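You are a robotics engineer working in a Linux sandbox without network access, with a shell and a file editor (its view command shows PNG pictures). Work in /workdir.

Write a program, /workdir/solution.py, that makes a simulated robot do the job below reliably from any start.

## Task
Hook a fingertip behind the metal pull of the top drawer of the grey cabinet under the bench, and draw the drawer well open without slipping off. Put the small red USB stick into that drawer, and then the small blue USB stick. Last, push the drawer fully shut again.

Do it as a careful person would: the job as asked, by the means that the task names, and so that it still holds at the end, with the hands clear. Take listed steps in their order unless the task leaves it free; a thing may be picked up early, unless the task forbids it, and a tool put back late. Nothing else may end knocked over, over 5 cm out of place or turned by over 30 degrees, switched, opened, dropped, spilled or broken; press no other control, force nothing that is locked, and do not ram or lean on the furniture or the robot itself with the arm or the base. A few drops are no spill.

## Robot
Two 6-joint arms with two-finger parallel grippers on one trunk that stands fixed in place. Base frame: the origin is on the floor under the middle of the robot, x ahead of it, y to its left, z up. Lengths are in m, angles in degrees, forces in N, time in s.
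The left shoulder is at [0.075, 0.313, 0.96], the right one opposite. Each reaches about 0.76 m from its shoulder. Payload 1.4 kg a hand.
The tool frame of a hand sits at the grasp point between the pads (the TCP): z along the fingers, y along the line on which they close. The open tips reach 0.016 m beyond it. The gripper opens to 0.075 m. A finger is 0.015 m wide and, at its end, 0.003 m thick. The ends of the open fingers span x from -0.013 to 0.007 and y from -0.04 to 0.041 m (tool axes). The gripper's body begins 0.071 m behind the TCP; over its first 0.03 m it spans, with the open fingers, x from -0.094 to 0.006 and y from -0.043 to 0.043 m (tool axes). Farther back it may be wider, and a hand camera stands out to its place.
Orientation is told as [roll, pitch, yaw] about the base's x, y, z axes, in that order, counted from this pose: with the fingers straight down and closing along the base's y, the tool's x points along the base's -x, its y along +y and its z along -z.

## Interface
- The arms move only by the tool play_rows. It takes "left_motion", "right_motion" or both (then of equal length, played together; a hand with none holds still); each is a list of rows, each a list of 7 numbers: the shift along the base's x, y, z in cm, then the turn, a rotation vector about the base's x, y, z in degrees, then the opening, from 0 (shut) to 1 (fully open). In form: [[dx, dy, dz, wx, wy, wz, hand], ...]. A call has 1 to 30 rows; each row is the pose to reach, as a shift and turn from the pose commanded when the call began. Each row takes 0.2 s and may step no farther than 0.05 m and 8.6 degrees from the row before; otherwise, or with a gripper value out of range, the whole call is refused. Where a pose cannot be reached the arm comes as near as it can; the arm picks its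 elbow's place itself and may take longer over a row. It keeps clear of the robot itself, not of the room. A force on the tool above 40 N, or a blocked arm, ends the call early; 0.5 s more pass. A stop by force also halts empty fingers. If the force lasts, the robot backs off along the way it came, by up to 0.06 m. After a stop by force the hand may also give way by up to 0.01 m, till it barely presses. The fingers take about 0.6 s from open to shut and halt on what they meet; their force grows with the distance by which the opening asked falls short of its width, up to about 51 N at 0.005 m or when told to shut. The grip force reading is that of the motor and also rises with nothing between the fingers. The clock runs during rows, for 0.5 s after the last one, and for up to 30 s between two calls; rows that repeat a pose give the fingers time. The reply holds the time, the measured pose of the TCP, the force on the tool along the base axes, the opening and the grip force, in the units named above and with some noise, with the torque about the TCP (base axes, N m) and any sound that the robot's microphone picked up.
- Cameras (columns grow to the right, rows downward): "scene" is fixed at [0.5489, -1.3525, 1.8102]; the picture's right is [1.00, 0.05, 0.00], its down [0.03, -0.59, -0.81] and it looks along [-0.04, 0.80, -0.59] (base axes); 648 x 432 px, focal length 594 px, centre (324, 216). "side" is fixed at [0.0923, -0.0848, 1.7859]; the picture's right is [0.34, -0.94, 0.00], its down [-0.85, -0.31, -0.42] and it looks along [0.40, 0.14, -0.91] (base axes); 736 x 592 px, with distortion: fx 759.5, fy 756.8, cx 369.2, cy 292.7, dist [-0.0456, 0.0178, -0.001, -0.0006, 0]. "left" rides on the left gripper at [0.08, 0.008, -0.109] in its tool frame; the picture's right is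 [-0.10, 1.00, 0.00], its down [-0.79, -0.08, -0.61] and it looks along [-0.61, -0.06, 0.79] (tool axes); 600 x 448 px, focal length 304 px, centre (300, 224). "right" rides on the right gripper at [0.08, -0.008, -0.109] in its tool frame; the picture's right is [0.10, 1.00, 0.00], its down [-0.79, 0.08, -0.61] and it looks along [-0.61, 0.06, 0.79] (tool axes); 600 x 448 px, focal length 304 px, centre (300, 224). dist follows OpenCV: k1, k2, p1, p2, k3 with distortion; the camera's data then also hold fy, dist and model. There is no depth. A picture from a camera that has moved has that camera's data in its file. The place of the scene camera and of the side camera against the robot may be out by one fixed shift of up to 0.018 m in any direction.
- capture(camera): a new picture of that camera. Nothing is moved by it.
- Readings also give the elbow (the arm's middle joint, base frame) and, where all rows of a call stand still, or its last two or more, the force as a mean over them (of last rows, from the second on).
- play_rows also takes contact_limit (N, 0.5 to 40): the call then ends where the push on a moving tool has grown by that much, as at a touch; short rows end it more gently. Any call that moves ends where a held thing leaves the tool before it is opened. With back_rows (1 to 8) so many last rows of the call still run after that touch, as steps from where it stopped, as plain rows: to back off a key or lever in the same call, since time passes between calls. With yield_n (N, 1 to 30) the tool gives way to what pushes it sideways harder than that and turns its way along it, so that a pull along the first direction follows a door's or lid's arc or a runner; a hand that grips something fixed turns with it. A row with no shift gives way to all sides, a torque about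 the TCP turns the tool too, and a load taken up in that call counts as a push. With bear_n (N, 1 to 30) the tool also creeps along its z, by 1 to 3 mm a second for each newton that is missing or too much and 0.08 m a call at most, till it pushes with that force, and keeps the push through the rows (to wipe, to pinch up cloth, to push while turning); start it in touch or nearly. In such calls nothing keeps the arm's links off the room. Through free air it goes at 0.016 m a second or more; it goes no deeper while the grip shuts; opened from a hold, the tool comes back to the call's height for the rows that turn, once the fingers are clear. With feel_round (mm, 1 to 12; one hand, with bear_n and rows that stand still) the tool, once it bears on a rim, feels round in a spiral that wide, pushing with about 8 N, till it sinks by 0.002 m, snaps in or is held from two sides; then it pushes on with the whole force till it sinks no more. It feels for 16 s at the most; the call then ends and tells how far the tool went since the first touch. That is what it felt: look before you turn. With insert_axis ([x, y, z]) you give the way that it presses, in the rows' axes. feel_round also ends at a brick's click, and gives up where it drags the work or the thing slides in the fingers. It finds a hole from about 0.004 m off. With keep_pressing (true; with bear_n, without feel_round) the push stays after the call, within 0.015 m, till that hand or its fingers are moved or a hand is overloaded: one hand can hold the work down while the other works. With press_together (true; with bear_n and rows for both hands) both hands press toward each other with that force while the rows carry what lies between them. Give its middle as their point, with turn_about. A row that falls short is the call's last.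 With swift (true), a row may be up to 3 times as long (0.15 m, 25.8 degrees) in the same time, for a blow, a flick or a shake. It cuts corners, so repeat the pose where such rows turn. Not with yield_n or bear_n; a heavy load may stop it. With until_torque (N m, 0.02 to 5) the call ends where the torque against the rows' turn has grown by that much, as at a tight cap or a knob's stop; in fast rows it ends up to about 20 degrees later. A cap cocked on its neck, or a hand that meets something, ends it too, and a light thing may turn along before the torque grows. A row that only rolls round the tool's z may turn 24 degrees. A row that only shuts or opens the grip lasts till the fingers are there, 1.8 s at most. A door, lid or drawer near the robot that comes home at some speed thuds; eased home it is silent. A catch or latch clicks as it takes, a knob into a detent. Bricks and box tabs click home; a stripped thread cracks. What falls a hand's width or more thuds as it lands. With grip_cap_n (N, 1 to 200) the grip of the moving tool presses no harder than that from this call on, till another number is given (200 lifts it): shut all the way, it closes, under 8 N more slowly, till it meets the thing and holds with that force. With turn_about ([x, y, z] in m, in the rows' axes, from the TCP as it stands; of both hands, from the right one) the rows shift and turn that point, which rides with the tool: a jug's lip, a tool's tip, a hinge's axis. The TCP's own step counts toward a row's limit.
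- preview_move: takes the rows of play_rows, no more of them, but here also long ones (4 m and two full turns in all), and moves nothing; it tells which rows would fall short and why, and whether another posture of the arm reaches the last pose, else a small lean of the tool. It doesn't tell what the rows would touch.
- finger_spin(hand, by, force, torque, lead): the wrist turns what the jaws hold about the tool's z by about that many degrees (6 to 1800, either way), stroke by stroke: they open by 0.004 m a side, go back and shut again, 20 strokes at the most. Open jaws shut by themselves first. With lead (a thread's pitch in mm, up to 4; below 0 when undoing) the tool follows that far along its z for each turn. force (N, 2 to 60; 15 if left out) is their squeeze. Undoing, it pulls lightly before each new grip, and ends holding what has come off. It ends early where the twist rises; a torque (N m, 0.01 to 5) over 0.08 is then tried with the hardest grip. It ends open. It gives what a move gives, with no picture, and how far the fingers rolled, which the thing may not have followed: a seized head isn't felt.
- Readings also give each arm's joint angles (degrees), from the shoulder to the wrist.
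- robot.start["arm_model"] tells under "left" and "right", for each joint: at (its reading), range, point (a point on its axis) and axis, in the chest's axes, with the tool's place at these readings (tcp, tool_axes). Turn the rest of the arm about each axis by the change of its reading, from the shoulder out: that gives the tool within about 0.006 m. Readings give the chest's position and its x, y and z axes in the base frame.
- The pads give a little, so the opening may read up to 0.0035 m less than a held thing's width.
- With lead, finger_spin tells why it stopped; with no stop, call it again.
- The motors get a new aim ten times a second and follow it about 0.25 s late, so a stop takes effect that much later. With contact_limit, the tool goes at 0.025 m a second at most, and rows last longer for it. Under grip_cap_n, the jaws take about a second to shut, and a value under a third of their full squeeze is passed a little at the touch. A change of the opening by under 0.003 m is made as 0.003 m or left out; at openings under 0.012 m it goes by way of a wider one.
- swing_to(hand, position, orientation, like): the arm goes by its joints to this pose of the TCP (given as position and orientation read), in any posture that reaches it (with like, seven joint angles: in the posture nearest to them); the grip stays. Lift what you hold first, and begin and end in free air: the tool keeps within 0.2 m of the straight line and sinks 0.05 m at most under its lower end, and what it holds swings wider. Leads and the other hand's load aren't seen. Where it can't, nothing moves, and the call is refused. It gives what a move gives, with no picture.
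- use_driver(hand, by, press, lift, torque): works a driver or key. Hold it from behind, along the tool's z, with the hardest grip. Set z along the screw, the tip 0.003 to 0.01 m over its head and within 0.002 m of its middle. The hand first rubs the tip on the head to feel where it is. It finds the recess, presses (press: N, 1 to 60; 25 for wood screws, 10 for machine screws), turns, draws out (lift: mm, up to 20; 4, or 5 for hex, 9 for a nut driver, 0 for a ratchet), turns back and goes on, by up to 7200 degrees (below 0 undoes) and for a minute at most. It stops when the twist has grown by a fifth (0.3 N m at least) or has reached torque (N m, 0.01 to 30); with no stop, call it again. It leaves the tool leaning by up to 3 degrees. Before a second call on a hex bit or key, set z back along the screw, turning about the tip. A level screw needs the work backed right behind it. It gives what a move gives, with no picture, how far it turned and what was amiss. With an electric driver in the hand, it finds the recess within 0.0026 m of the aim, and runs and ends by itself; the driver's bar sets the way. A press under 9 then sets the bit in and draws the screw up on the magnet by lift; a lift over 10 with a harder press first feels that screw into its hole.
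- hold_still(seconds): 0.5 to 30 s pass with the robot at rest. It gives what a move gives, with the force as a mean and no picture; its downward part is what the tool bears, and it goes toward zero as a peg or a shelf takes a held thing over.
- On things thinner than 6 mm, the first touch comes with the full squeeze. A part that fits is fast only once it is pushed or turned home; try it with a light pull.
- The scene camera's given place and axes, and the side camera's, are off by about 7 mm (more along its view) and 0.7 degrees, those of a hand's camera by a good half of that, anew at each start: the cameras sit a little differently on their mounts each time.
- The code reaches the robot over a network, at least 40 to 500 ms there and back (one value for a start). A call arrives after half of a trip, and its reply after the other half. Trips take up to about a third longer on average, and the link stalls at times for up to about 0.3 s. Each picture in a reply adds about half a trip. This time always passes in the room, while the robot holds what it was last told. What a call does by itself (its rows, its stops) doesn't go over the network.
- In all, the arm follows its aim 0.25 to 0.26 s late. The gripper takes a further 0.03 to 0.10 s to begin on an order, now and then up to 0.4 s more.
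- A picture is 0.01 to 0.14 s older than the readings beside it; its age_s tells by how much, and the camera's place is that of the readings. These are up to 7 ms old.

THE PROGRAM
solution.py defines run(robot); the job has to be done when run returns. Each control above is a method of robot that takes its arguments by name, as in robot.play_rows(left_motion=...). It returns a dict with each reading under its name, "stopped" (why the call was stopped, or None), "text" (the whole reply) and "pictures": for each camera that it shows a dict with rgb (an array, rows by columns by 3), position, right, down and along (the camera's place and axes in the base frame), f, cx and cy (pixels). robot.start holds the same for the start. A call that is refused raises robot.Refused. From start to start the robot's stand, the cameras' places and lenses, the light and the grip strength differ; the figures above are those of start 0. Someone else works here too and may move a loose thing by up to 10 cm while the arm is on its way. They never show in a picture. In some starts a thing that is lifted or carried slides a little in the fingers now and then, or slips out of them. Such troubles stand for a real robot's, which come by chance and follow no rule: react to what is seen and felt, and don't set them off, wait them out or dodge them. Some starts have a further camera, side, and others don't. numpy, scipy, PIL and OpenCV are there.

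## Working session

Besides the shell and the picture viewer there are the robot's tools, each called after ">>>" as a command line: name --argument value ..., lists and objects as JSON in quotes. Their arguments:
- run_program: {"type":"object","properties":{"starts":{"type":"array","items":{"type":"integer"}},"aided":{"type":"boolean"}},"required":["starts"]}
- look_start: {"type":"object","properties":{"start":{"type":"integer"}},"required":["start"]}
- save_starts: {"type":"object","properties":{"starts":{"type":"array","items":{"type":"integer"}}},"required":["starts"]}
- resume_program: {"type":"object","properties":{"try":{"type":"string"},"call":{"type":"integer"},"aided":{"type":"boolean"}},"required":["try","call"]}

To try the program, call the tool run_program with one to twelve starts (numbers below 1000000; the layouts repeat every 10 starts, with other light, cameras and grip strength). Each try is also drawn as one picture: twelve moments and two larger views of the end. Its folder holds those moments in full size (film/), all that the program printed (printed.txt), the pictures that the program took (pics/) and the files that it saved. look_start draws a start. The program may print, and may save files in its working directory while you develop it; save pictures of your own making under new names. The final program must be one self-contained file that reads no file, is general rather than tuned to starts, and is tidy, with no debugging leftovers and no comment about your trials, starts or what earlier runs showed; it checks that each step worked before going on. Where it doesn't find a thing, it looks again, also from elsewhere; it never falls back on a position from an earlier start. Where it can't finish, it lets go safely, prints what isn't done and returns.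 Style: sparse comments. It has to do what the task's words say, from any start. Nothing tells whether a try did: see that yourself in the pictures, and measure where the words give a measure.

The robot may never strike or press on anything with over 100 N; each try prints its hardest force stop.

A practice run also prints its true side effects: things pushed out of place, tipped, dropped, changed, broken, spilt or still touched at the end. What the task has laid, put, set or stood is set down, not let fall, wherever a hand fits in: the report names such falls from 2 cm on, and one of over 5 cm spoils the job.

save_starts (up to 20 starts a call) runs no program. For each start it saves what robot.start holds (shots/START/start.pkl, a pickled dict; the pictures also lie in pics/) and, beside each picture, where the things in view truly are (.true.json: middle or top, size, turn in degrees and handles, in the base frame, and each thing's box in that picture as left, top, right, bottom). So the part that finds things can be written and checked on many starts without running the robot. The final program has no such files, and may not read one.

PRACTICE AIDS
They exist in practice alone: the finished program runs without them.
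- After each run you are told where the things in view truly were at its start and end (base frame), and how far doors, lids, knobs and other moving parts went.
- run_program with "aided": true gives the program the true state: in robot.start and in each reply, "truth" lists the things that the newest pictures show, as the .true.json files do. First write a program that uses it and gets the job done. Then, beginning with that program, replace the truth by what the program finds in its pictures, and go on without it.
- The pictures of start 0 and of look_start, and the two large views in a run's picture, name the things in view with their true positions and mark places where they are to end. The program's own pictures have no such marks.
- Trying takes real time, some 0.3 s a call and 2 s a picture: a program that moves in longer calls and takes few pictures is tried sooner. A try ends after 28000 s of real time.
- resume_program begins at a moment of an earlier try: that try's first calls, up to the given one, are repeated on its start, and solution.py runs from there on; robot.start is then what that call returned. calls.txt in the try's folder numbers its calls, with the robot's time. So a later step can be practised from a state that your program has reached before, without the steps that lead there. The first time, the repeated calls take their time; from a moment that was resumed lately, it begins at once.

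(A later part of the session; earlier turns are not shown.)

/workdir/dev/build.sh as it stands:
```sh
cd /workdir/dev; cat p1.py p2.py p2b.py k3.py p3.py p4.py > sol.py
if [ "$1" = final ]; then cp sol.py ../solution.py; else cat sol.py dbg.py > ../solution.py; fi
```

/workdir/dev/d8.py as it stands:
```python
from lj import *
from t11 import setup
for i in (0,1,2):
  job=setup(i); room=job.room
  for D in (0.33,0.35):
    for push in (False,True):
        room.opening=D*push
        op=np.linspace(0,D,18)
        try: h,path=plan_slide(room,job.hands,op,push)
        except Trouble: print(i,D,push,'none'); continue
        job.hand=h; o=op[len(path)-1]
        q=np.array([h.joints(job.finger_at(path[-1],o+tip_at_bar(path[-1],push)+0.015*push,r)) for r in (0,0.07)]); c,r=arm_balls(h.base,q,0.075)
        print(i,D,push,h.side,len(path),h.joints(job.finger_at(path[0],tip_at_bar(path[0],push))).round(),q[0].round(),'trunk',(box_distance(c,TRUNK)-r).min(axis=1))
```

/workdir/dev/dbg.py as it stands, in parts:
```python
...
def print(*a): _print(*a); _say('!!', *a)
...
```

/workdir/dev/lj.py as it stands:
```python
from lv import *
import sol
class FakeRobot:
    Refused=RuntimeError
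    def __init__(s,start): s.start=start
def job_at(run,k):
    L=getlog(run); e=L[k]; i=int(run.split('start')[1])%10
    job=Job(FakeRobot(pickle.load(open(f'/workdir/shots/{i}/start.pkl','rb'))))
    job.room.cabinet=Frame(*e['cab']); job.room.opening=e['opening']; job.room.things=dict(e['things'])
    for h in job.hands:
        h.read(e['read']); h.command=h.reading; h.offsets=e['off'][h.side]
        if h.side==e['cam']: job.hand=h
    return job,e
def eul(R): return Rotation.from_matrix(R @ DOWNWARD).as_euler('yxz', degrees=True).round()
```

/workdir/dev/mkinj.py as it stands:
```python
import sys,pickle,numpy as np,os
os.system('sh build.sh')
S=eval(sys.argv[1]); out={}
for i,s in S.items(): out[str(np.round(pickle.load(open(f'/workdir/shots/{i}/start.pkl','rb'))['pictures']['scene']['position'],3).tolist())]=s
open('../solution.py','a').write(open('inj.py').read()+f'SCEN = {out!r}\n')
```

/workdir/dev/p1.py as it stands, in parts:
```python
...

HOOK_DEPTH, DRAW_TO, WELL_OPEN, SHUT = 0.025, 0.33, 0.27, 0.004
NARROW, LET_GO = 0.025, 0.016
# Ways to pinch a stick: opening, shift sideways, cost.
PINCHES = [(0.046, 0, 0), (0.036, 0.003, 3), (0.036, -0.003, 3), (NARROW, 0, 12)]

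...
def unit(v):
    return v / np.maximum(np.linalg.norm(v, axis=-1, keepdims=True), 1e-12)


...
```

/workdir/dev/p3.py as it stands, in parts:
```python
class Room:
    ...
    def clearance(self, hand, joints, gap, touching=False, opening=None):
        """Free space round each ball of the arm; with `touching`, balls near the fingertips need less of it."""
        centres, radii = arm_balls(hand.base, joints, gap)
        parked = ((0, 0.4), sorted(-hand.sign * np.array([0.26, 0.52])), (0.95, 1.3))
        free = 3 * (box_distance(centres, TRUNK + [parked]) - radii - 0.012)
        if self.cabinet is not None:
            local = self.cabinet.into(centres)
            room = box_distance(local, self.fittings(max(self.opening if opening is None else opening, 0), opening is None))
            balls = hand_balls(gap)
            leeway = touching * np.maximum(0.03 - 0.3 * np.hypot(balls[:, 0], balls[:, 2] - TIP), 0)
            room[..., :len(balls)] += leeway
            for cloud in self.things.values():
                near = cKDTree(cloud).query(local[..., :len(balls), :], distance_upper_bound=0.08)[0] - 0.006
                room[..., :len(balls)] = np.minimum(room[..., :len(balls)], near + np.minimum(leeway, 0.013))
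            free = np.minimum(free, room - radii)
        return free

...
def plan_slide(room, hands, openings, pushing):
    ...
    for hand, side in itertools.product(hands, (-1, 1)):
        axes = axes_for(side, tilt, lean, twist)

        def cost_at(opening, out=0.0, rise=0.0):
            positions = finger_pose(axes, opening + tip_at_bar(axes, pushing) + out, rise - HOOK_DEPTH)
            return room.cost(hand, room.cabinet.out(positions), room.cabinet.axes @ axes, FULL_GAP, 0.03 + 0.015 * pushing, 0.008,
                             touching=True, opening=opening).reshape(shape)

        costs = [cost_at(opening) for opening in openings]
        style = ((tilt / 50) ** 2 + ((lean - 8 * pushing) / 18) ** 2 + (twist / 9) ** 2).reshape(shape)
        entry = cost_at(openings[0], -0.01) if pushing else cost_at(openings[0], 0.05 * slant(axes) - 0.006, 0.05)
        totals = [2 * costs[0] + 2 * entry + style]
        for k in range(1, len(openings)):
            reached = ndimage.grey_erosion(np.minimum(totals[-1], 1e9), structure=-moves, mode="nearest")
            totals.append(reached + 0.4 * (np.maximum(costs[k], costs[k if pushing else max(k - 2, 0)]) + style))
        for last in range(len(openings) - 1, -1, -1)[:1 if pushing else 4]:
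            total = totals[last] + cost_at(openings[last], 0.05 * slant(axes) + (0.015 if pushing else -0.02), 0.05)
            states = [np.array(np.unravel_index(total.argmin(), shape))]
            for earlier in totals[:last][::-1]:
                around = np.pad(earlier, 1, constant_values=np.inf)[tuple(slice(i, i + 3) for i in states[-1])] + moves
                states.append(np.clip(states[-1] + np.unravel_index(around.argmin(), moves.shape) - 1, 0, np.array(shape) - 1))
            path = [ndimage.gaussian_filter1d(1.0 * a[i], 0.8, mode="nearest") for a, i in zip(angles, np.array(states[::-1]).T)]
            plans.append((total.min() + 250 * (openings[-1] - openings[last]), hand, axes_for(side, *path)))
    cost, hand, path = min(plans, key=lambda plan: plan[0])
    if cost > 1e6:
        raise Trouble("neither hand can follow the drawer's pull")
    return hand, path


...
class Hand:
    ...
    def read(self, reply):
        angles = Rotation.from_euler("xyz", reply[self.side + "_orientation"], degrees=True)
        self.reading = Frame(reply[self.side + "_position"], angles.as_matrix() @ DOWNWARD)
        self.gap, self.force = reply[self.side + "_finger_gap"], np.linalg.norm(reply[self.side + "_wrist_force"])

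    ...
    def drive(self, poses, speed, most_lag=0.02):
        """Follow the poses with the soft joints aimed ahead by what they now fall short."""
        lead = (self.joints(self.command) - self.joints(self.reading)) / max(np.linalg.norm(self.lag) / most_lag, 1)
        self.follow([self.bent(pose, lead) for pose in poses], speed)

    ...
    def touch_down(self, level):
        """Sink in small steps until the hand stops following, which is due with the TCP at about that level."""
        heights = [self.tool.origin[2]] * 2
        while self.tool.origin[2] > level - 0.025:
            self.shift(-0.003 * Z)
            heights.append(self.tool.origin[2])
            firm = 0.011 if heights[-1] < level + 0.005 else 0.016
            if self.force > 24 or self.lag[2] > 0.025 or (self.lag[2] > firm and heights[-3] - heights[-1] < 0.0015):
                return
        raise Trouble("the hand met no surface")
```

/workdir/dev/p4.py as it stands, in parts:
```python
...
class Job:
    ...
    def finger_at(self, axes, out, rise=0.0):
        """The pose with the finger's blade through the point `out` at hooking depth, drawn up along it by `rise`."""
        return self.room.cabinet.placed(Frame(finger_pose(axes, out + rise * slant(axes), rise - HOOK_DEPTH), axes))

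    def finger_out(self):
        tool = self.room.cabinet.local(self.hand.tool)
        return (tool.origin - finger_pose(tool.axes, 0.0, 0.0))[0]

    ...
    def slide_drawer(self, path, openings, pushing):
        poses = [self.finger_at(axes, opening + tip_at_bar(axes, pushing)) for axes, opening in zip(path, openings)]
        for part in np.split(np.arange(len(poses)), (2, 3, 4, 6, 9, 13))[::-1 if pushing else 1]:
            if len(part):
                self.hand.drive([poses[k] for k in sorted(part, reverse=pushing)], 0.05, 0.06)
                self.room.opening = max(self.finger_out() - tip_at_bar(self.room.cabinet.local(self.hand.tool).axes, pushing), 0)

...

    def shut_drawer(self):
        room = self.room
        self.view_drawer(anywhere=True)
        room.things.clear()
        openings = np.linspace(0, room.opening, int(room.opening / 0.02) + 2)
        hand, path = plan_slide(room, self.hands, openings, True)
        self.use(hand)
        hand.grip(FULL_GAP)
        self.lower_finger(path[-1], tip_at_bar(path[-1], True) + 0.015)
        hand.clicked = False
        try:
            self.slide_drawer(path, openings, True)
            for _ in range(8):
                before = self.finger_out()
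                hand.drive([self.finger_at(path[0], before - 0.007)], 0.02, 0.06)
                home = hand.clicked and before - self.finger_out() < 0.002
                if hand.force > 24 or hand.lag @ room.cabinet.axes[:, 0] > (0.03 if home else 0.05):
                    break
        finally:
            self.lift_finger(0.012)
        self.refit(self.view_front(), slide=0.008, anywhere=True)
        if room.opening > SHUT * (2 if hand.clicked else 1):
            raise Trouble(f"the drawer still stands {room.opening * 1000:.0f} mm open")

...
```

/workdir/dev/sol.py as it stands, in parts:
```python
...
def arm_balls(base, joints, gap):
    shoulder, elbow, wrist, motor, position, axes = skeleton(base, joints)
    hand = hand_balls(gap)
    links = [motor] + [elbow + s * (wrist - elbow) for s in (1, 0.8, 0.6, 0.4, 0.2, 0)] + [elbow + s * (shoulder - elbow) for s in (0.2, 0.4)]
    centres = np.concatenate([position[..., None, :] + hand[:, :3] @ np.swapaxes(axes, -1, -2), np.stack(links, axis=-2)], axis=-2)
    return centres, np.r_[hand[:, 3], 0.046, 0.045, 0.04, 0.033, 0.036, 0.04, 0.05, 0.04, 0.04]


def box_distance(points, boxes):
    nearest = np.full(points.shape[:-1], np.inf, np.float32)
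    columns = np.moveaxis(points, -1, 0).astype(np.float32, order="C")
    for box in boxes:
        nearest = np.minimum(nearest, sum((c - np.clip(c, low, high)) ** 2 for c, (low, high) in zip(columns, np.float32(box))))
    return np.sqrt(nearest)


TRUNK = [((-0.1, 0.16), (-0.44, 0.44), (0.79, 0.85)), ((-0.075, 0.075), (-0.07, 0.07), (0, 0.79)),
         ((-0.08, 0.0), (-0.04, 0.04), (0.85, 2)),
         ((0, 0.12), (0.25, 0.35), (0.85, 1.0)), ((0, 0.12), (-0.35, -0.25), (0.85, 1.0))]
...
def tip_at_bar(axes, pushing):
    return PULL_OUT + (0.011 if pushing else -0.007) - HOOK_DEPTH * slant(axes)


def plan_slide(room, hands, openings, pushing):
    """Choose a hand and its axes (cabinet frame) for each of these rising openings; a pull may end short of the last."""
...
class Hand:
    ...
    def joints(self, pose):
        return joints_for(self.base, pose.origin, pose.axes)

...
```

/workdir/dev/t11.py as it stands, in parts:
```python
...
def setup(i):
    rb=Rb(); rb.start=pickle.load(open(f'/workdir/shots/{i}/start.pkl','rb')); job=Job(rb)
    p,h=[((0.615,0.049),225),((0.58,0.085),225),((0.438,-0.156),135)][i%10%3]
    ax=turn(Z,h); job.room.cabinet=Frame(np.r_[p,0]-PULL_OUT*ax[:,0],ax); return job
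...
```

```bash
cd /workdir/dev && for r in 018_start40 018_start43 018_start44 016_start26; do grep "play" ../runs/$r/trace.txt | cut -c1-160 | tac | sed -n '1,/lower_\/trave/p' | tac | head -6; echo; done; grep -B3 -A1 "open_d/lift" ../runs/018_start40/trace.txt | cut -c1-150 | head -5; cat > d9.py <<'E'
from lj import *
from t11 import setup
for i in (0,1,2):
    job=setup(i); room=job.room; D=0.32; push=True
    room.opening=D; op=np.linspace(0,D,18)
    h,path=plan_slide(room,job.hands[i//2:][:1],op,push); job.hand=h
    q=h.joints(job.finger_at(path[-1],D+tip_at_bar(path[-1],push)+0.015)); c,r=arm_balls(h.base,q,0.075)
    for b in TRUNK:
        d=box_distance(c,[b])-r; k=d.argmin(); 
        if d[k]<0.05: print(i,b,k,c[k],r[k],d[k].round(3))
E
python d9.py
```

```text
  play 131 l lower_/trave p[424 1 595.] lag[-2 1 5.][ 0.3 -0.9 0.5 0.6 -0.3 -0.2] F[-2 -5 4.] g75 
  play 132 l reach/drive p[427 -1 575.] lag[-1 0 4.][ 0.3 -1 0.8 0.4 -0.6 -0.3] F[-2 -5 4.] g75 
  play 133 l reach/drive p[431 4 545.] lag[1 5 9.][ 0.2 -1.2 1.1 -1.1 -0.4 -0.3] F[-2 -6 5.] g75 
  play 134 l reach/drive p[431 4 544.] lag[ 4 9 12.][ 0 -1.2 0.6 -1.3 -0.2 -0.2] F[-1 -1 3.] g75 
  play 135 l slide_/drive p[377 1 534.] lag[29 9 14.][-1.7 -1.1 0.1 -1.8 -3.1 -1 ] F[ 4 -1 2.] g75 
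  play 136 l slide_/drive p[266 -5 526.] lag[22 12 6.][-1.6 -0 -0.1 -3 -1.8 -0.5] F[ 4 3 -3.] g75 

  play 102 l lower_/trave p[429 2 600.] lag[1 2 6.][ 0 -0.8 0.5 0 -0.1 -0.3] F[-4 -8 7.] g75 
  play 103 l reach/drive p[429 0 578.] lag[-1 3 5.][ 0.2 -0.6 0.3 -0.2 -0.3 -0 ] F[-2 -6 3.] g75 
  play 104 l reach/drive p[437 2 545.] lag[1 5 6.][ 0.2 -0.5 -0.1 -0.1 -0.4 0.3] F[-3 -6 4.] g75 
  play 105 l slide_/drive p[370 1 536.] lag[30 6 8.][-2 -0.3 -1 -0.3 -2.3 -1.3] F[5 1 0.] g75 
  play 106 l slide_/drive p[259 1 530.] lag[24 12 6.][-1.7 0 -0.3 -2.6 -2.1 -0.6] F[ 4 6 -4.] g75 
  play 107 l slide_/drive p[207 -1 530.] lag[24 13 5.][-1.9 0.1 -0.4 -2.2 -2.2 -0.6] F[ 4 -2 1.] g75 

  play 173 l lower_/trave p[438 -2 593.] lag[1 2 6.][ 0.2 -0.9 0.5 -0 -0.5 -0.4] F[-3 -7 5.] g75 
  play 174 l reach/drive p[434 -5 572.] lag[0 1 5.][ 0.2 -1.1 1.2 -0.5 -0.6 -0.2] F[-2 -4 3.] g75 
  play 175 l reach/drive p[433 -4 537.] lag[2 2 5.][ 0.1 -1.1 1.5 -1.1 -0.5 0.1] F[-2 -6 5.] g75 
  play 176 l slide_/drive p[358 -5 529.] lag[19 1 0.][-1.1 -0.1 0.4 -1.4 -2.7 -0.8] F[4 1 0.] g75 
  play 177 l slide_/drive p[265 -6 529.] lag[21 2 -5.][-1.5 0.9 -0.6 -1 -2.5 -0.7] F[ 4 6 -4.] g75 
  play 178 l slide_/drive p[205 -8 531.] lag[20 0 -7.][-1.2 1 -0.4 -0.5 -3.1 -0.7] F[ 4 5 -5.] g75 

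  play 106 l lower_/trave p[419 0 595.] lag[-1 0 4.][ 0.2 -0.9 1 -0.2 -0.4 -0.3] F[-2 -4 3.] g75 
  play 107 l reach/drive p[422 3 578.] lag[1 4 7.][ 0.2 -0.8 0.5 -0.4 -0.5 -0.3] F[-3 -6 4.] g75 
  play 108 l reach/drive p[422 1 577.] lag[2 5 8.][ 0.2 -0.7 -0.2 0.1 -0.6 -0.4] F[ 0 -0 1.] g75 
  play 109 l reach/drive p[422 -2 539.] lag[1 3 6.][ 0.2 -0.9 0.6 -0.3 -0.5 -0.2] F[-3 -4 5.] g75 
  play 110 l slide_/drive p[374 -2 532.] lag[29 1 6.][-1.8 -0.6 -0 -0.4 -2.7 -1.7] F[ 4 -1 2.] g74 
  play 111 l slide_/drive p[262 -4 526.] lag[23 4 -1.][-1.6 0.5 -0.2 -1.7 -2.1 -0.9] F[ 4 4 -4.] g74 

  play 22 l slide_/drive p[233 -3 531.] lag[-27 8 5.][ 1.6 0 -0.2 -1.9 3.7 1 ] F[-4 1 -1.] g75 
  play 23 l slide_/drive p[309 -5 534.] lag[-23 7 8.][ 1.6 -1 0.5 -0.1 2.7 0.8] F[-5 -5 5.] g75 
  play 24 l slide_/drive p[401 -1 536.] lag[-27 10 6.][ 1.5 -0.8 0.3 0.5 4.3 0.9] F[-5 -4 3.] g75 
  play 25 l open_d/lift_ p[395 -1 535.] lag[-0 0 -1.][-0.1 0.4 -0.2 -0.3 0.4 -0 ] F[ 1 3 -3.] g75 
  play 26 l open_d/lift_ p[395 -5 587.] lag[-3 -3 -9.][ 0.1 1.2 -0.6 0.2 0 0.3] F[ 1 4 -5.] g75 
0 ((-0.1, 0.16), (-0.44, 0.44), (0.79, 0.85)) 46 [0.202 0.017 0.886] 0.04 0.015
1 ((-0.1, 0.16), (-0.44, 0.44), (0.79, 0.85)) 45 [ 0.21  -0.024  0.875] 0.036 0.02
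2 ((-0.1, 0.16), (-0.44, 0.44), (0.79, 0.85)) 44 [0.2   0.059 0.858] 0.033 0.008
2 ((-0.075, 0.075), (-0.07, 0.07), (0, 0.79)) 40 [0.124 0.035 0.67 ] 0.023 0.026
```

```bash
cd /workdir/dev && python - <<'E'
s=open('p3.py').read()
s=s.replace("free = 3 * (box_distance(centres, TRUNK + [parked]) - radii - 0.012)","free = 2 * (box_distance(centres, TRUNK + [parked]) - radii - 0.009)")
s=s.replace('''        totals = [2 * costs[0] + 2 * entry + style]
''','''        wrist_give = (unit((room.cabinet.origin - hand.base) * [1, 1, 0]) @ room.cabinet.axes[:, 0]) ** 2
        totals = [2 * costs[0] + 2 * entry + style + 8 * wrist_give]
''')
s=s.replace('''        costs = [cost_at(opening) for opening in openings]
''','''        costs = [cost_at(opening) for opening in openings[:-1]] + [cost_at(openings[-1], 0.015 * pushing)]
''')
s=s.replace('''            total = totals[last] + cost_at(''','''            total = totals[last] + costs[last] + cost_at(''')
open('p3.py','w').write(s)
s=open('p1.py').read()
s=s.replace("0.025, 0.33, 0.27, 0.004","0.025, 0.32, 0.27, 0.004")
open('p1.py','w').write(s)
E
sh build.sh; sed -i 's/(0.33,0.35)/(0.32,0.375)/; s/(0,0.07)/(0,0.06)/' d8.py; python d8.py
```

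```text
0 0.32 False left 18 [-30. 109.  31. -16.   6.  33.] [-61.  98.  40.  -1.  12. -11.] trunk [0.025 0.055]
0 0.32 True left 18 [-31. 105.  38. -16.   4.  27.] [-62.  97.  41.  -3.   4. -10.] trunk [0.022 0.052]
0 0.375 False left 16 [-30. 109.  31. -16.   6.  33.] [-62.  98.  38.   0.  13. -12.] trunk [0.018 0.049]
0 0.375 True left 18 [-31. 105.  38. -16.   4.  27.] [-64.  99.  36.  -1.  -9. -11.] trunk [0.013 0.051]
1 0.32 False left 18 [-31.  99.  42.   1.  18.  28.] [-64.  95.  39.  20.  18. -12.] trunk [0.023 0.042]
1 0.32 True left 18 [-33.  98.  44.   1.  18.  26.] [-64.  92.  44.  15.   6. -18.] trunk [0.029 0.052]
1 0.375 False left 18 [-31.  99.  42.   1.  18.  28.] [-66.  93.  40.  18.   7. -20.] trunk [0.016 0.039]
1 0.375 True left 18 [-33.  98.  44.   1.  18.  26.] [-66.  92.  42.  14.  -5. -19.] trunk [0.017 0.045]
2 0.32 False right 17 [ 36.  87.  71.  12. -27. -13.] [67. 90. 47. 48.  1. 22.] trunk [0.016 0.025]
2 0.32 True left 18 [-49.  98.  52.  -8.   6. -93.] [-36.  83. 114. -14. -24. -80.] trunk [0.031 0.023]
2 0.375 False left 18 [-51. 101.  45.  -6. -11.  85.] [-28.  91. 115. -20. -59. 104.] trunk [0.033 0.003]
2 0.375 True left 18 [-53.  98.  52.  -9.  -5.  84.] [-35.  82. 118.  -1. -43. 104.] trunk [0.023 0.022]
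```

```bash
cd /workdir/dev && python - <<'E'
s=open('p3.py').read()
s=s.replace("8 * wrist_give","25 * wrist_give").replace("250 * (openings","600 * (openings")
open('p3.py','w').write(s)
s=open('p4.py').read()
s=s.replace("reverse=pushing)], 0.05, 0.06)","reverse=pushing)], 0.05, 0.08)")
s=s.replace('''            for _ in range(8):
                before = self.finger_out()
                hand.drive([self.finger_at(path[0], before - 0.007)], 0.02, 0.06)
                home = hand.clicked and before - self.finger_out() < 0.002
                if hand.force > 24 or hand.lag @ room.cabinet.axes[:, 0] > (0.03 if home else 0.05):
                    break
''','''            self.press_home(path[0])
''')
s=s.replace('''    def shut_drawer(self):
''','''    def press_home(self, axes):
        """Push on in small steps until the drawer gives no more; after the click of its catch that takes fewer."""
        hand, outs = self.hand, [np.inf] * 5 + [self.finger_out()]
        while len(outs) < 20 and hand.force < 24 and outs[-3 if hand.clicked else -6] - outs[-1] > 0.004:
            hand.drive([self.finger_at(axes, outs[-1] - 0.007)], 0.02, 0.1)
            outs.append(self.finger_out())

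    def shut_drawer(self):
''')
open('p4.py','w').write(s)
s=open('inj.py').read()
s+='''_ps = plan_slide
def plan_slide(room, hands, *a): return _ps(room, hands[:1] if 'left' in _S else hands, *a)
'''
open('inj.py','w').write(s)
E
sh build.sh;  python d8.py | grep " 0.32 "; grep -h "shut_d/drive" ../runs/016_start{10,13}/trace.txt ../runs/015_start2/trace.txt | cut -c1-140;  python mkinj.py "{48:dict(left=1), 52:dict(left=1)}"
```

```text
0 0.32 False left 18 [-30. 109.  31. -16.   6.  33.] [-61.  98.  40.  -1.  12. -11.] trunk [0.025 0.055]
0 0.32 True left 18 [-31. 105.  38. -16.   4.  27.] [-62.  97.  41.  -3.   4. -10.] trunk [0.022 0.052]
1 0.32 False left 18 [-31.  99.  42.   1.  18.  28.] [-64.  95.  39.  20.  18. -12.] trunk [0.023 0.042]
1 0.32 True left 18 [-33.  98.  44.   1.  18.  26.] [-64.  92.  44.  15.   6. -18.] trunk [0.029 0.052]
2 0.32 False right 18 [ 36.  87.  71.  12. -27. -13.] [68. 89. 48. 46.  5. 23.] trunk [0.012 0.026]
2 0.32 True right 18 [ 37.  87.  65.  25. -23.  -9.] [67. 91. 45. 46. 16. 29.] trunk [0.015 0.032]
  play 108 l shut_d/drive p[ 89 13 524.] lag[28 8 1.][-2.1 -0.8 1.1 0 -2.4 -0.5] F[ 8 -11 11.] g75 
  play 109 l shut_d/drive p[ 88 13 525.] lag[34 13 3.][-2.7 -0.6 0.9 -0.9 -2.7 -0.4] F[ 8 -2 4.] g74 
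  play 110 l shut_d/drive p[ 87 12 524.] lag[40 17 4.][-3.3 -0.5 0.7 -1.4 -2.9 -0.4] F[ 9 -1 3.] g74 
  play 111 l shut_d/drive p[ 86 12 524.] lag[46 21 5.][-3.9 -0.4 0.4 -1.5 -3.2 -0.5] F[11 -1 4.] g74 
  play 112 l shut_d/drive p[ 86 12 524.] lag[52 25 6.][-4.4 -0.4 0.2 -1.5 -3.5 -0.6] F[11 -2 4.] g74 
  play 111 l shut_d/drive p[ 88 5 520.] lag[29 3 -5.][-2.2 -0.4 1.3 0.4 -1.7 -0.9] F[ 8 -10 9.] g74 
  play 112 l shut_d/drive p[ 87 5 520.] lag[35 6 -6.][-2.8 -0.2 0.9 0.3 -1.9 -0.7] F[ 7 -0 -0.] g74 
  play 113 l shut_d/drive p[ 87 5 520.] lag[42 8 -6.][-3.3 -0 0.5 0.8 -2.3 -0.6] F[10 -5 4.] g74 
  play 114 l shut_d/drive p[ 86 5 520.] lag[48 11 -7.][-3.8 0.1 0.5 0.6 -3 -0.7] F[ 8 3 -0.] g74 
  play 115 l shut_d/drive p[ 86 5 520.] lag[54 13 -8.][-4.2 0.2 0.5 0.4 -3.7 -0.8] F[12 -3 5.] g74 
  play 123 r shut_d/drive p[ 87 13 530.] lag[27 1 -1.][ 2 -0.8 0.4 2.9 4.7 2.1] F[9 5 7.] g74 
  play 124 r shut_d/drive p[ 86 13 529.] lag[33 3 2.][ 2.9 -1.1 0.3 4.8 4.4 2.5] F[13 -0 6.] g74 
  play 125 r shut_d/drive p[ 85 13 528.] lag[39 5 4.][ 3.7 -1.5 0.6 6 4.5 2.6] F[16 1 8.] g74 
  play 126 r shut_d/drive p[ 84 12 527.] lag[46 6 5.][ 4.6 -1.7 1 6.7 4.4 2.9] F[18 6 13.] g74 
  play 127 r shut_d/drive p[ 83 11 526.] lag[52 5 4.][ 5.1 -2 1.4 7 5.4 3.2] F[21 5 14.] g74 
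```

```bash
cd /workdir/dev && python - <<'E'
s=open('p4.py').read()
a=s.index('    def press_home'); b=s.index('    def shut_drawer')
s=s[:a]+'''    def press_home(self, axes):
        """Push on in small steps until the drawer gives no more; after the click of its catch that takes fewer."""
        hand, stalls = self.hand, 0
        for _ in range(14):
            before = self.finger_out()
            hand.drive([self.finger_at(axes, before - 0.007)], 0.02, 0.1)
            stalls = stalls + 1 if before - self.finger_out() < 0.002 else 0
            if stalls >= (2 if hand.clicked else 5) or hand.force > FIRM:
                break

'''+s[b:]
open('p4.py','w').write(s)
s=open('p3.py').read()
s=s.replace("self.force > 24","self.force > FIRM")
open('p3.py','w').write(s)
s=open('p1.py').read()
s=s.replace("NARROW, LET_GO = 0.025, 0.016\n","NARROW, LET_GO = 0.025, 0.016\nFIRM = 24.0\n")
open('p1.py','w').write(s)
E
python mkinj.py "{48:dict(left=1), 52:dict(left=1)}"
```

```text
(no output)
```

>>> run_program --starts '[48,52,11,12,14,15,17,18,21,24]' --aided true

```text
start 48: the program ran to its end; ended at 281 s after 132 calls; force stops 0; side effects: none; picture: runs/019_start48/film.png
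truly, at the start (base frame, m): top parts cabinet drawer middle [0.566, -0.283, 0.536], slid to 0.0 (shut 0.0, open 0.375); usb stick middle [0.541, -0.188, 0.744], turned -135.0 degrees; usb stick middle [0.612, -0.117, 0.744], turned -135.0 degrees; screwdriver middle [0.633, -0.442, 0.751], turned -133.0 degrees; coin cell middle [0.503, -0.532, 0.752], turned -135.0 degrees; wide supply plug middle [0.694, -0.375, 0.745], turned -150.0 degrees; spare motherboard middle [0.559, -0.604, 0.76], turned -135.0 degrees
truly, at the end (base frame, m): top parts cabinet drawer middle [0.566, -0.283, 0.536], slid to -0.0 (shut 0.0, open 0.375); usb stick middle [0.522, -0.357, 0.52], turned -47.0 degrees; usb stick middle [0.63, -0.243, 0.52], turned -135.0 degrees; coin cell middle [0.503, -0.532, 0.752], turned -135.0 degrees; screwdriver middle [0.633, -0.442, 0.751], turned -133.0 degrees; solid state drive middle [0.258, -0.782, 0.743], turned -130.0 degrees; spare motherboard middle [0.559, -0.604, 0.76], turned -135.0 degrees
truly, parts that move: top parts cabinet drawer slides from 0 (shut) to 375 (open) mm: 0 at the start, 0 to 302.1 on the way, -0 at the end; second parts cabinet drawer slides from 0 (shut) to 375 (open) mm: 0 at the start, 0 to 0 on the way, 0 at the end; third parts cabinet drawer slides from 0 (shut) to 375 (open) mm: 0 at the start, 0 to 0 on the way, 0 at the end; fourth parts cabinet drawer slides from 0 (shut) to 375 (open) mm: 0 at the start, 0 to 0 on the way, 0 at the end; fifth parts cabinet drawer slides from 0 (shut) to 375 (open) mm: 0 at the start, 0 to 0 on the way, 0 at the end
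scenario {'left': 1}
Done: find the cabinet
Done: open the top drawer
Done: put the red stick in
Done: put the blue stick in
sound 124 heard click
Done: shut the drawer

start 52: the program ran to its end; ended at 272 s after 120 calls; force stops 0; side effects: none; picture: runs/019_start52/film.png
truly, at the start (base frame, m): top parts cabinet drawer middle [0.566, -0.283, 0.536], slid to 0.0 (shut 0.0, open 0.375); usb stick middle [0.541, -0.188, 0.744], turned -135.0 degrees; usb stick middle [0.612, -0.117, 0.744], turned -135.0 degrees; coin cell middle [0.503, -0.532, 0.752], turned -135.0 degrees; screwdriver middle [0.633, -0.442, 0.751], turned -133.0 degrees; wide supply plug middle [0.694, -0.375, 0.745], turned -150.0 degrees
truly, at the end (base frame, m): top parts cabinet drawer middle [0.566, -0.283, 0.536], slid to -0.0 (shut 0.0, open 0.375); usb stick middle [0.531, -0.36, 0.52], turned -167.0 degrees; coin cell middle [0.503, -0.532, 0.752], turned -135.0 degrees; screwdriver middle [0.633, -0.442, 0.751], turned -133.0 degrees; solid state drive middle [0.258, -0.782, 0.743], turned -130.0 degrees; spare motherboard middle [0.559, -0.604, 0.76], turned -135.0 degrees; memory stick middle [0.396, -0.757, 0.742], turned -135.0 degrees
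truly, parts that move: top parts cabinet drawer slides from 0 (shut) to 375 (open) mm: 0 at the start, 0 to 310.3 on the way, -0 at the end; second parts cabinet drawer slides from 0 (shut) to 375 (open) mm: 0 at the start, 0 to 0 on the way, 0 at the end; third parts cabinet drawer slides from 0 (shut) to 375 (open) mm: 0 at the start, 0 to 0 on the way, 0 at the end; fourth parts cabinet drawer slides from 0 (shut) to 375 (open) mm: 0 at the start, 0 to 0 on the way, 0 at the end; fifth parts cabinet drawer slides from 0 (shut) to 375 (open) mm: 0 at the start, 0 to 0 on the way, 0 at the end
scenario {'left': 1}
Done: find the cabinet
Trouble: the left arm stopped: row 4 (row 4: the arm would meet the robot's body; short by 0.005 m and 0.0 degrees)
Done: open the top drawer
Done: put the red stick in
Done: put the blue stick in
sound 113 heard click
Done: shut the drawer

start 11: the program ran to its end; ended at 272 s after 120 calls; force stops 0; side effects: none; picture: runs/019_start11/film.png
truly, at the start (base frame, m): top parts cabinet drawer middle [0.707, 0.213, 0.536], slid to 0.0 (shut 0.0, open 0.375); usb stick middle [0.612, 0.188, 0.744], turned -45.0 degrees; usb stick middle [0.541, 0.259, 0.744], turned -45.0 degrees
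truly, at the end (base frame, m): top parts cabinet drawer middle [0.707, 0.213, 0.536], slid to -0.0 (shut 0.0, open 0.375); usb stick middle [0.662, 0.284, 0.52], turned -5.0 degrees; usb stick middle [0.716, 0.226, 0.52], turned -104.0 degrees
truly, parts that move: top parts cabinet drawer slides from 0 (shut) to 375 (open) mm: 0 at the start, 0 to 315.5 on the way, -0 at the end; second parts cabinet drawer slides from 0 (shut) to 375 (open) mm: 0 at the start, 0 to 0 on the way, 0 at the end; third parts cabinet drawer slides from 0 (shut) to 375 (open) mm: 0 at the start, 0 to 0 on the way, 0 at the end; fourth parts cabinet drawer slides from 0 (shut) to 375 (open) mm: 0 at the start, 0 to 0 on the way, 0 at the end; fifth parts cabinet drawer slides from 0 (shut) to 375 (open) mm: 0 at the start, 0 to 0 on the way, 0 at the end
scenario {}
Done: find the cabinet
Done: open the top drawer
Done: put the red stick in
Done: put the blue stick in
sound 113 heard click
Done: shut the drawer

start 12: the program ran to its end; ended at 264 s after 121 calls; force stops 0; side effects: none; picture: runs/019_start12/film.png
truly, at the start (base frame, m): top parts cabinet drawer middle [0.566, -0.283, 0.536], slid to 0.0 (shut 0.0, open 0.375); usb stick middle [0.541, -0.188, 0.744], turned -135.0 degrees; usb stick middle [0.612, -0.117, 0.744], turned -135.0 degrees; coin cell middle [0.503, -0.532, 0.752], turned -135.0 degrees; solid state drive middle [0.258, -0.782, 0.743], turned -130.0 degrees; memory stick middle [0.396, -0.757, 0.742], turned -135.0 degrees
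truly, at the end (base frame, m): top parts cabinet drawer middle [0.566, -0.283, 0.536], slid to -0.0 (shut 0.0, open 0.375); usb stick middle [0.616, -0.252, 0.52], turned -75.0 degrees; usb stick middle [0.536, -0.352, 0.52], turned -165.0 degrees; coin cell middle [0.503, -0.532, 0.752], turned -135.0 degrees; screwdriver middle [0.633, -0.442, 0.751], turned -133.0 degrees; solid state drive middle [0.258, -0.782, 0.743], turned -130.0 degrees
truly, parts that move: top parts cabinet drawer slides from 0 (shut) to 375 (open) mm: 0 at the start, 0 to 311.6 on the way, -0 at the end; second parts cabinet drawer slides from 0 (shut) to 375 (open) mm: 0 at the start, 0 to 0 on the way, 0 at the end; third parts cabinet drawer slides from 0 (shut) to 375 (open) mm: 0 at the start, 0 to 0 on the way, 0 at the end; fourth parts cabinet drawer slides from 0 (shut) to 375 (open) mm: 0 at the start, 0 to 0 on the way, 0 at the end; fifth parts cabinet drawer slides from 0 (shut) to 375 (open) mm: 0 at the start, 0 to 0 on the way, 0 at the end
scenario {}
Done: find the cabinet
Done: open the top drawer
Done: put the red stick in
Done: put the blue stick in
sound 114 heard click
Done: shut the drawer

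start 14: the program ran to its end; ended at 273 s after 117 calls; force stops 0; side effects: none; picture: runs/019_start14/film.png
truly, at the start (base frame, m): top parts cabinet drawer middle [0.707, 0.213, 0.536], slid to 0.0 (shut 0.0, open 0.375); usb stick middle [0.612, 0.188, 0.744], turned -45.0 degrees; usb stick middle [0.541, 0.259, 0.744], turned -45.0 degrees
truly, at the end (base frame, m): top parts cabinet drawer middle [0.707, 0.213, 0.536], slid to -0.0 (shut 0.0, open 0.375); usb stick middle [0.665, 0.28, 0.52], turned -37.0 degrees; usb stick middle [0.707, 0.238, 0.52], turned -105.0 degrees
truly, parts that move: top parts cabinet drawer slides from 0 (shut) to 375 (open) mm: 0 at the start, 0 to 316.4 on the way, -0 at the end; second parts cabinet drawer slides from 0 (shut) to 375 (open) mm: 0 at the start, 0 to 0 on the way, 0 at the end; third parts cabinet drawer slides from 0 (shut) to 375 (open) mm: 0 at the start, 0 to 0 on the way, 0 at the end; fourth parts cabinet drawer slides from 0 (shut) to 375 (open) mm: 0 at the start, 0 to 0 on the way, 0 at the end; fifth parts cabinet drawer slides from 0 (shut) to 375 (open) mm: 0 at the start, 0 to 0 on the way, 0 at the end
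scenario {}
Done: find the cabinet
Done: open the top drawer
Done: put the red stick in
Done: put the blue stick in
sound 110 heard click
Done: shut the drawer

start 15: the program ran to its end; ended at 240 s after 119 calls; force stops 0; side effects: none; picture: runs/019_start15/film.png
truly, at the start (base frame, m): top parts cabinet drawer middle [0.566, -0.283, 0.536], slid to 0.0 (shut 0.0, open 0.375); usb stick middle [0.541, -0.188, 0.744], turned -135.0 degrees; usb stick middle [0.612, -0.117, 0.744], turned -135.0 degrees; coin cell middle [0.503, -0.532, 0.752], turned -135.0 degrees; screwdriver middle [0.633, -0.442, 0.751], turned -133.0 degrees; wide supply plug middle [0.694, -0.375, 0.745], turned -150.0 degrees
truly, at the end (base frame, m): top parts cabinet drawer middle [0.566, -0.283, 0.536], slid to -0.0 (shut 0.0, open 0.375); usb stick middle [0.61, -0.254, 0.52], turned -60.0 degrees; usb stick middle [0.54, -0.349, 0.52], turned 150.0 degrees; coin cell middle [0.503, -0.532, 0.752], turned -135.0 degrees; screwdriver middle [0.633, -0.442, 0.751], turned -133.0 degrees
truly, parts that move: top parts cabinet drawer slides from 0 (shut) to 375 (open) mm: 0 at the start, 0 to 307.6 on the way, -0 at the end; second parts cabinet drawer slides from 0 (shut) to 375 (open) mm: 0 at the start, 0 to 0 on the way, 0 at the end; third parts cabinet drawer slides from 0 (shut) to 375 (open) mm: 0 at the start, 0 to 0 on the way, 0 at the end; fourth parts cabinet drawer slides from 0 (shut) to 375 (open) mm: 0 at the start, 0 to 0 on the way, 0 at the end; fifth parts cabinet drawer slides from 0 (shut) to 375 (open) mm: 0 at the start, 0 to 0 on the way, 0 at the end
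scenario {}
Done: find the cabinet
Done: open the top drawer
Done: put the red stick in
Done: put the blue stick in
sound 112 heard click
Done: shut the drawer

start 17: the program ran to its end; ended at 240 s after 125 calls; force stops 0; side effects: none; picture: runs/019_start17/film.png
truly, at the start (base frame, m): top parts cabinet drawer middle [0.707, 0.213, 0.536], slid to 0.0 (shut 0.0, open 0.375); usb stick middle [0.612, 0.188, 0.744], turned -45.0 degrees; usb stick middle [0.541, 0.259, 0.744], turned -45.0 degrees
truly, at the end (base frame, m): top parts cabinet drawer middle [0.707, 0.213, 0.536], slid to -0.0 (shut 0.0, open 0.375); usb stick middle [0.653, 0.269, 0.52], turned -98.0 degrees; usb stick middle [0.718, 0.225, 0.52], turned -106.0 degrees
truly, parts that move: top parts cabinet drawer slides from 0 (shut) to 375 (open) mm: 0 at the start, 0 to 316.3 on the way, -0 at the end; second parts cabinet drawer slides from 0 (shut) to 375 (open) mm: 0 at the start, 0 to 0 on the way, 0 at the end; third parts cabinet drawer slides from 0 (shut) to 375 (open) mm: 0 at the start, 0 to 0 on the way, 0 at the end; fourth parts cabinet drawer slides from 0 (shut) to 375 (open) mm: 0 at the start, 0 to 0 on the way, 0 at the end; fifth parts cabinet drawer slides from 0 (shut) to 375 (open) mm: 0 at the start, 0 to 0 on the way, 0 at the end
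scenario {}
Done: find the cabinet
Done: open the top drawer
Trouble: the red stick is no longer in view
Done: put the red stick in
Done: put the blue stick in
sound 118 heard click
Done: shut the drawer

start 18: the program ran to its end; ended at 253 s after 120 calls; force stops 0; side effects: none; picture: runs/019_start18/film.png
truly, at the start (base frame, m): top parts cabinet drawer middle [0.566, -0.283, 0.536], slid to 0.0 (shut 0.0, open 0.375); usb stick middle [0.541, -0.188, 0.744], turned -135.0 degrees; usb stick middle [0.612, -0.117, 0.744], turned -135.0 degrees; screwdriver middle [0.633, -0.442, 0.751], turned -133.0 degrees; coin cell middle [0.503, -0.532, 0.752], turned -135.0 degrees
truly, at the end (base frame, m): top parts cabinet drawer middle [0.566, -0.283, 0.536], slid to -0.0 (shut 0.0, open 0.375); usb stick middle [0.613, -0.254, 0.52], turned -73.0 degrees; usb stick middle [0.534, -0.353, 0.52], turned -165.0 degrees; coin cell middle [0.503, -0.532, 0.752], turned -135.0 degrees; screwdriver middle [0.633, -0.442, 0.751], turned -133.0 degrees; solid state drive middle [0.258, -0.782, 0.743], turned -130.0 degrees
truly, parts that move: top parts cabinet drawer slides from 0 (shut) to 375 (open) mm: 0 at the start, 0 to 311.7 on the way, -0 at the end; second parts cabinet drawer slides from 0 (shut) to 375 (open) mm: 0 at the start, 0 to 0 on the way, 0 at the end; third parts cabinet drawer slides from 0 (shut) to 375 (open) mm: 0 at the start, 0 to 0 on the way, 0 at the end; fourth parts cabinet drawer slides from 0 (shut) to 375 (open) mm: 0 at the start, 0 to 0 on the way, 0 at the end; fifth parts cabinet drawer slides from 0 (shut) to 375 (open) mm: 0 at the start, 0 to 0 on the way, 0 at the end
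scenario {}
Done: find the cabinet
Done: open the top drawer
Done: put the red stick in
Done: put the blue stick in
sound 113 heard click
Done: shut the drawer

start 21: the program ran to its end; ended at 261 s after 123 calls; force stops 0; side effects: none; picture: runs/019_start21/film.png
truly, at the start (base frame, m): top parts cabinet drawer middle [0.707, 0.213, 0.536], slid to 0.0 (shut 0.0, open 0.375); usb stick middle [0.612, 0.188, 0.744], turned -45.0 degrees; usb stick middle [0.541, 0.259, 0.744], turned -45.0 degrees
truly, at the end (base frame, m): top parts cabinet drawer middle [0.707, 0.213, 0.536], slid to -0.0 (shut 0.0, open 0.375); usb stick middle [0.702, 0.226, 0.52], turned -92.0 degrees
truly, parts that move: top parts cabinet drawer slides from 0 (shut) to 375 (open) mm: 0 at the start, 0 to 320.2 on the way, -0 at the end; second parts cabinet drawer slides from 0 (shut) to 375 (open) mm: 0 at the start, 0 to 0 on the way, 0 at the end; third parts cabinet drawer slides from 0 (shut) to 375 (open) mm: 0 at the start, 0 to 0 on the way, 0 at the end; fourth parts cabinet drawer slides from 0 (shut) to 375 (open) mm: 0 at the start, 0 to 0 on the way, 0 at the end; fifth parts cabinet drawer slides from 0 (shut) to 375 (open) mm: 0 at the start, 0 to 0 on the way, 0 at the end
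scenario {}
Done: find the cabinet
Done: open the top drawer
Done: put the red stick in
Done: put the blue stick in
sound 116 heard click
Done: shut the drawer

start 24: the program ran to its end; ended at 238 s after 118 calls; force stops 0; side effects: none; picture: runs/019_start24/film.png
truly, at the start (base frame, m): top parts cabinet drawer middle [0.707, 0.213, 0.536], slid to 0.0 (shut 0.0, open 0.375); usb stick middle [0.612, 0.188, 0.744], turned -45.0 degrees; usb stick middle [0.541, 0.259, 0.744], turned -45.0 degrees
truly, at the end (base frame, m): top parts cabinet drawer middle [0.707, 0.213, 0.536], slid to -0.0 (shut 0.0, open 0.375); usb stick middle [0.666, 0.277, 0.52], turned -36.0 degrees; usb stick middle [0.73, 0.214, 0.52], turned -105.0 degrees
truly, parts that move: top parts cabinet drawer slides from 0 (shut) to 375 (open) mm: 0 at the start, 0 to 315.4 on the way, -0 at the end; second parts cabinet drawer slides from 0 (shut) to 375 (open) mm: 0 at the start, 0 to 0 on the way, 0 at the end; third parts cabinet drawer slides from 0 (shut) to 375 (open) mm: 0 at the start, 0 to 0 on the way, 0 at the end; fourth parts cabinet drawer slides from 0 (shut) to 375 (open) mm: 0 at the start, 0 to 0 on the way, 0 at the end; fifth parts cabinet drawer slides from 0 (shut) to 375 (open) mm: 0 at the start, 0 to 0 on the way, 0 at the end
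scenario {}
Done: find the cabinet
Done: open the top drawer
Done: put the red stick in
Done: put the blue stick in
sound 111 heard click
Done: shut the drawer
```

```bash
cd /workdir/dev && ls && cat build.sh && wc -l p1.py p2.py p2b.py k3.py p3.py p4.py && python sm.py 019
```

```text
a.txt
b.txt
build.sh
c1.pkl
c1.py
c1.txt
c2.pkl
c2.py
c3.pkl
c3.py
c4.py
c5.py
cal.py
crop.py
d1.py
d2.py
d3.py
d4.py
d5.py
d6.py
d7.py
d8.py
d9.py
dbg.py
geo.py
inj.py
k3.py
lj.py
logv.py
lv.py
m1.py
m2.py
m3.py
m4.py
m5.py
m6.py
m7.py
m8.py
m9.py
mkinj.py
mont.py
old
p1.py
p2.py
p2b.py
p3.py
p4.py
sm.py
sol.py
t1.py
t10.py
t11.py
t2.py
t3.py
t4.py
t5.py
t6.py
t7.py
t8.py
t9.py
v2
x1.py
x2.py
x3.py
x4.py
xlib.py
cd /workdir/dev; cat p1.py p2.py p2b.py k3.py p3.py p4.py > sol.py
if [ "$1" = final ]; then cp sol.py ../solution.py; else cat sol.py dbg.py > ../solution.py; fi
  100 p1.py
  234 p2.py
   94 p2b.py
   78 k3.py
  311 p3.py
  367 p4.py
 1184 total
019_start11 F 13 92 set_do/touch | lag 13 97 stow/stow | moved [] | gaps [17, 25] [' {}'] last op ['0.0004']
019_start12 F 13 116 press_/drive | lag 11 35 reach/drive | moved [] | gaps [17, 25] [' {}'] last op ['0.0000']
019_start14 F 14 112 press_/drive | lag 13 95 stow/stow | moved [] | gaps [17, 25] [' {}'] last op ['0.0001']
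019_start15 F 13 114 press_/drive | lag 10 71 reach/drive | moved [] | gaps [17, 25] [' {}'] last op ['0.0000']
019_start17 F 13 95 set_do/touch | lag 14 103 stow/stow | moved [(33, [20.0, -89.0])] | gaps [17, 25] [' {}', ' the red stick is no longer in view'] last op ['0.0000']
019_start18 F 15 115 press_/drive | lag 10 61 stow/stow | moved [] | gaps [17, 25] [' {}'] last op ['0.0000']
019_start21 F 13 70 pick/trave | lag 12 101 stow/stow | moved [] | gaps [17, 25] [' {}'] last op ['0.0000']
019_start24 F 12 92 set_do/touch | lag 12 96 stow/stow | moved [] | gaps [17, 25] [' {}'] last op ['0.0002']
019_start48 F 18 126 press_/drive | lag 11 108 stow/stow | moved [(39, [-19.0, 37.0])] | gaps [17, 24, 25] [" {'left': 1}"] last op ['0.0000']
019_start52 F 13 114 press_/drive | lag 10 38 reach/drive | moved [] | gaps [17, 25] [" {'left': 1}", ' the left arm stopped: row 4 (row 4: the arm woul'] last op ['0.0000']
```

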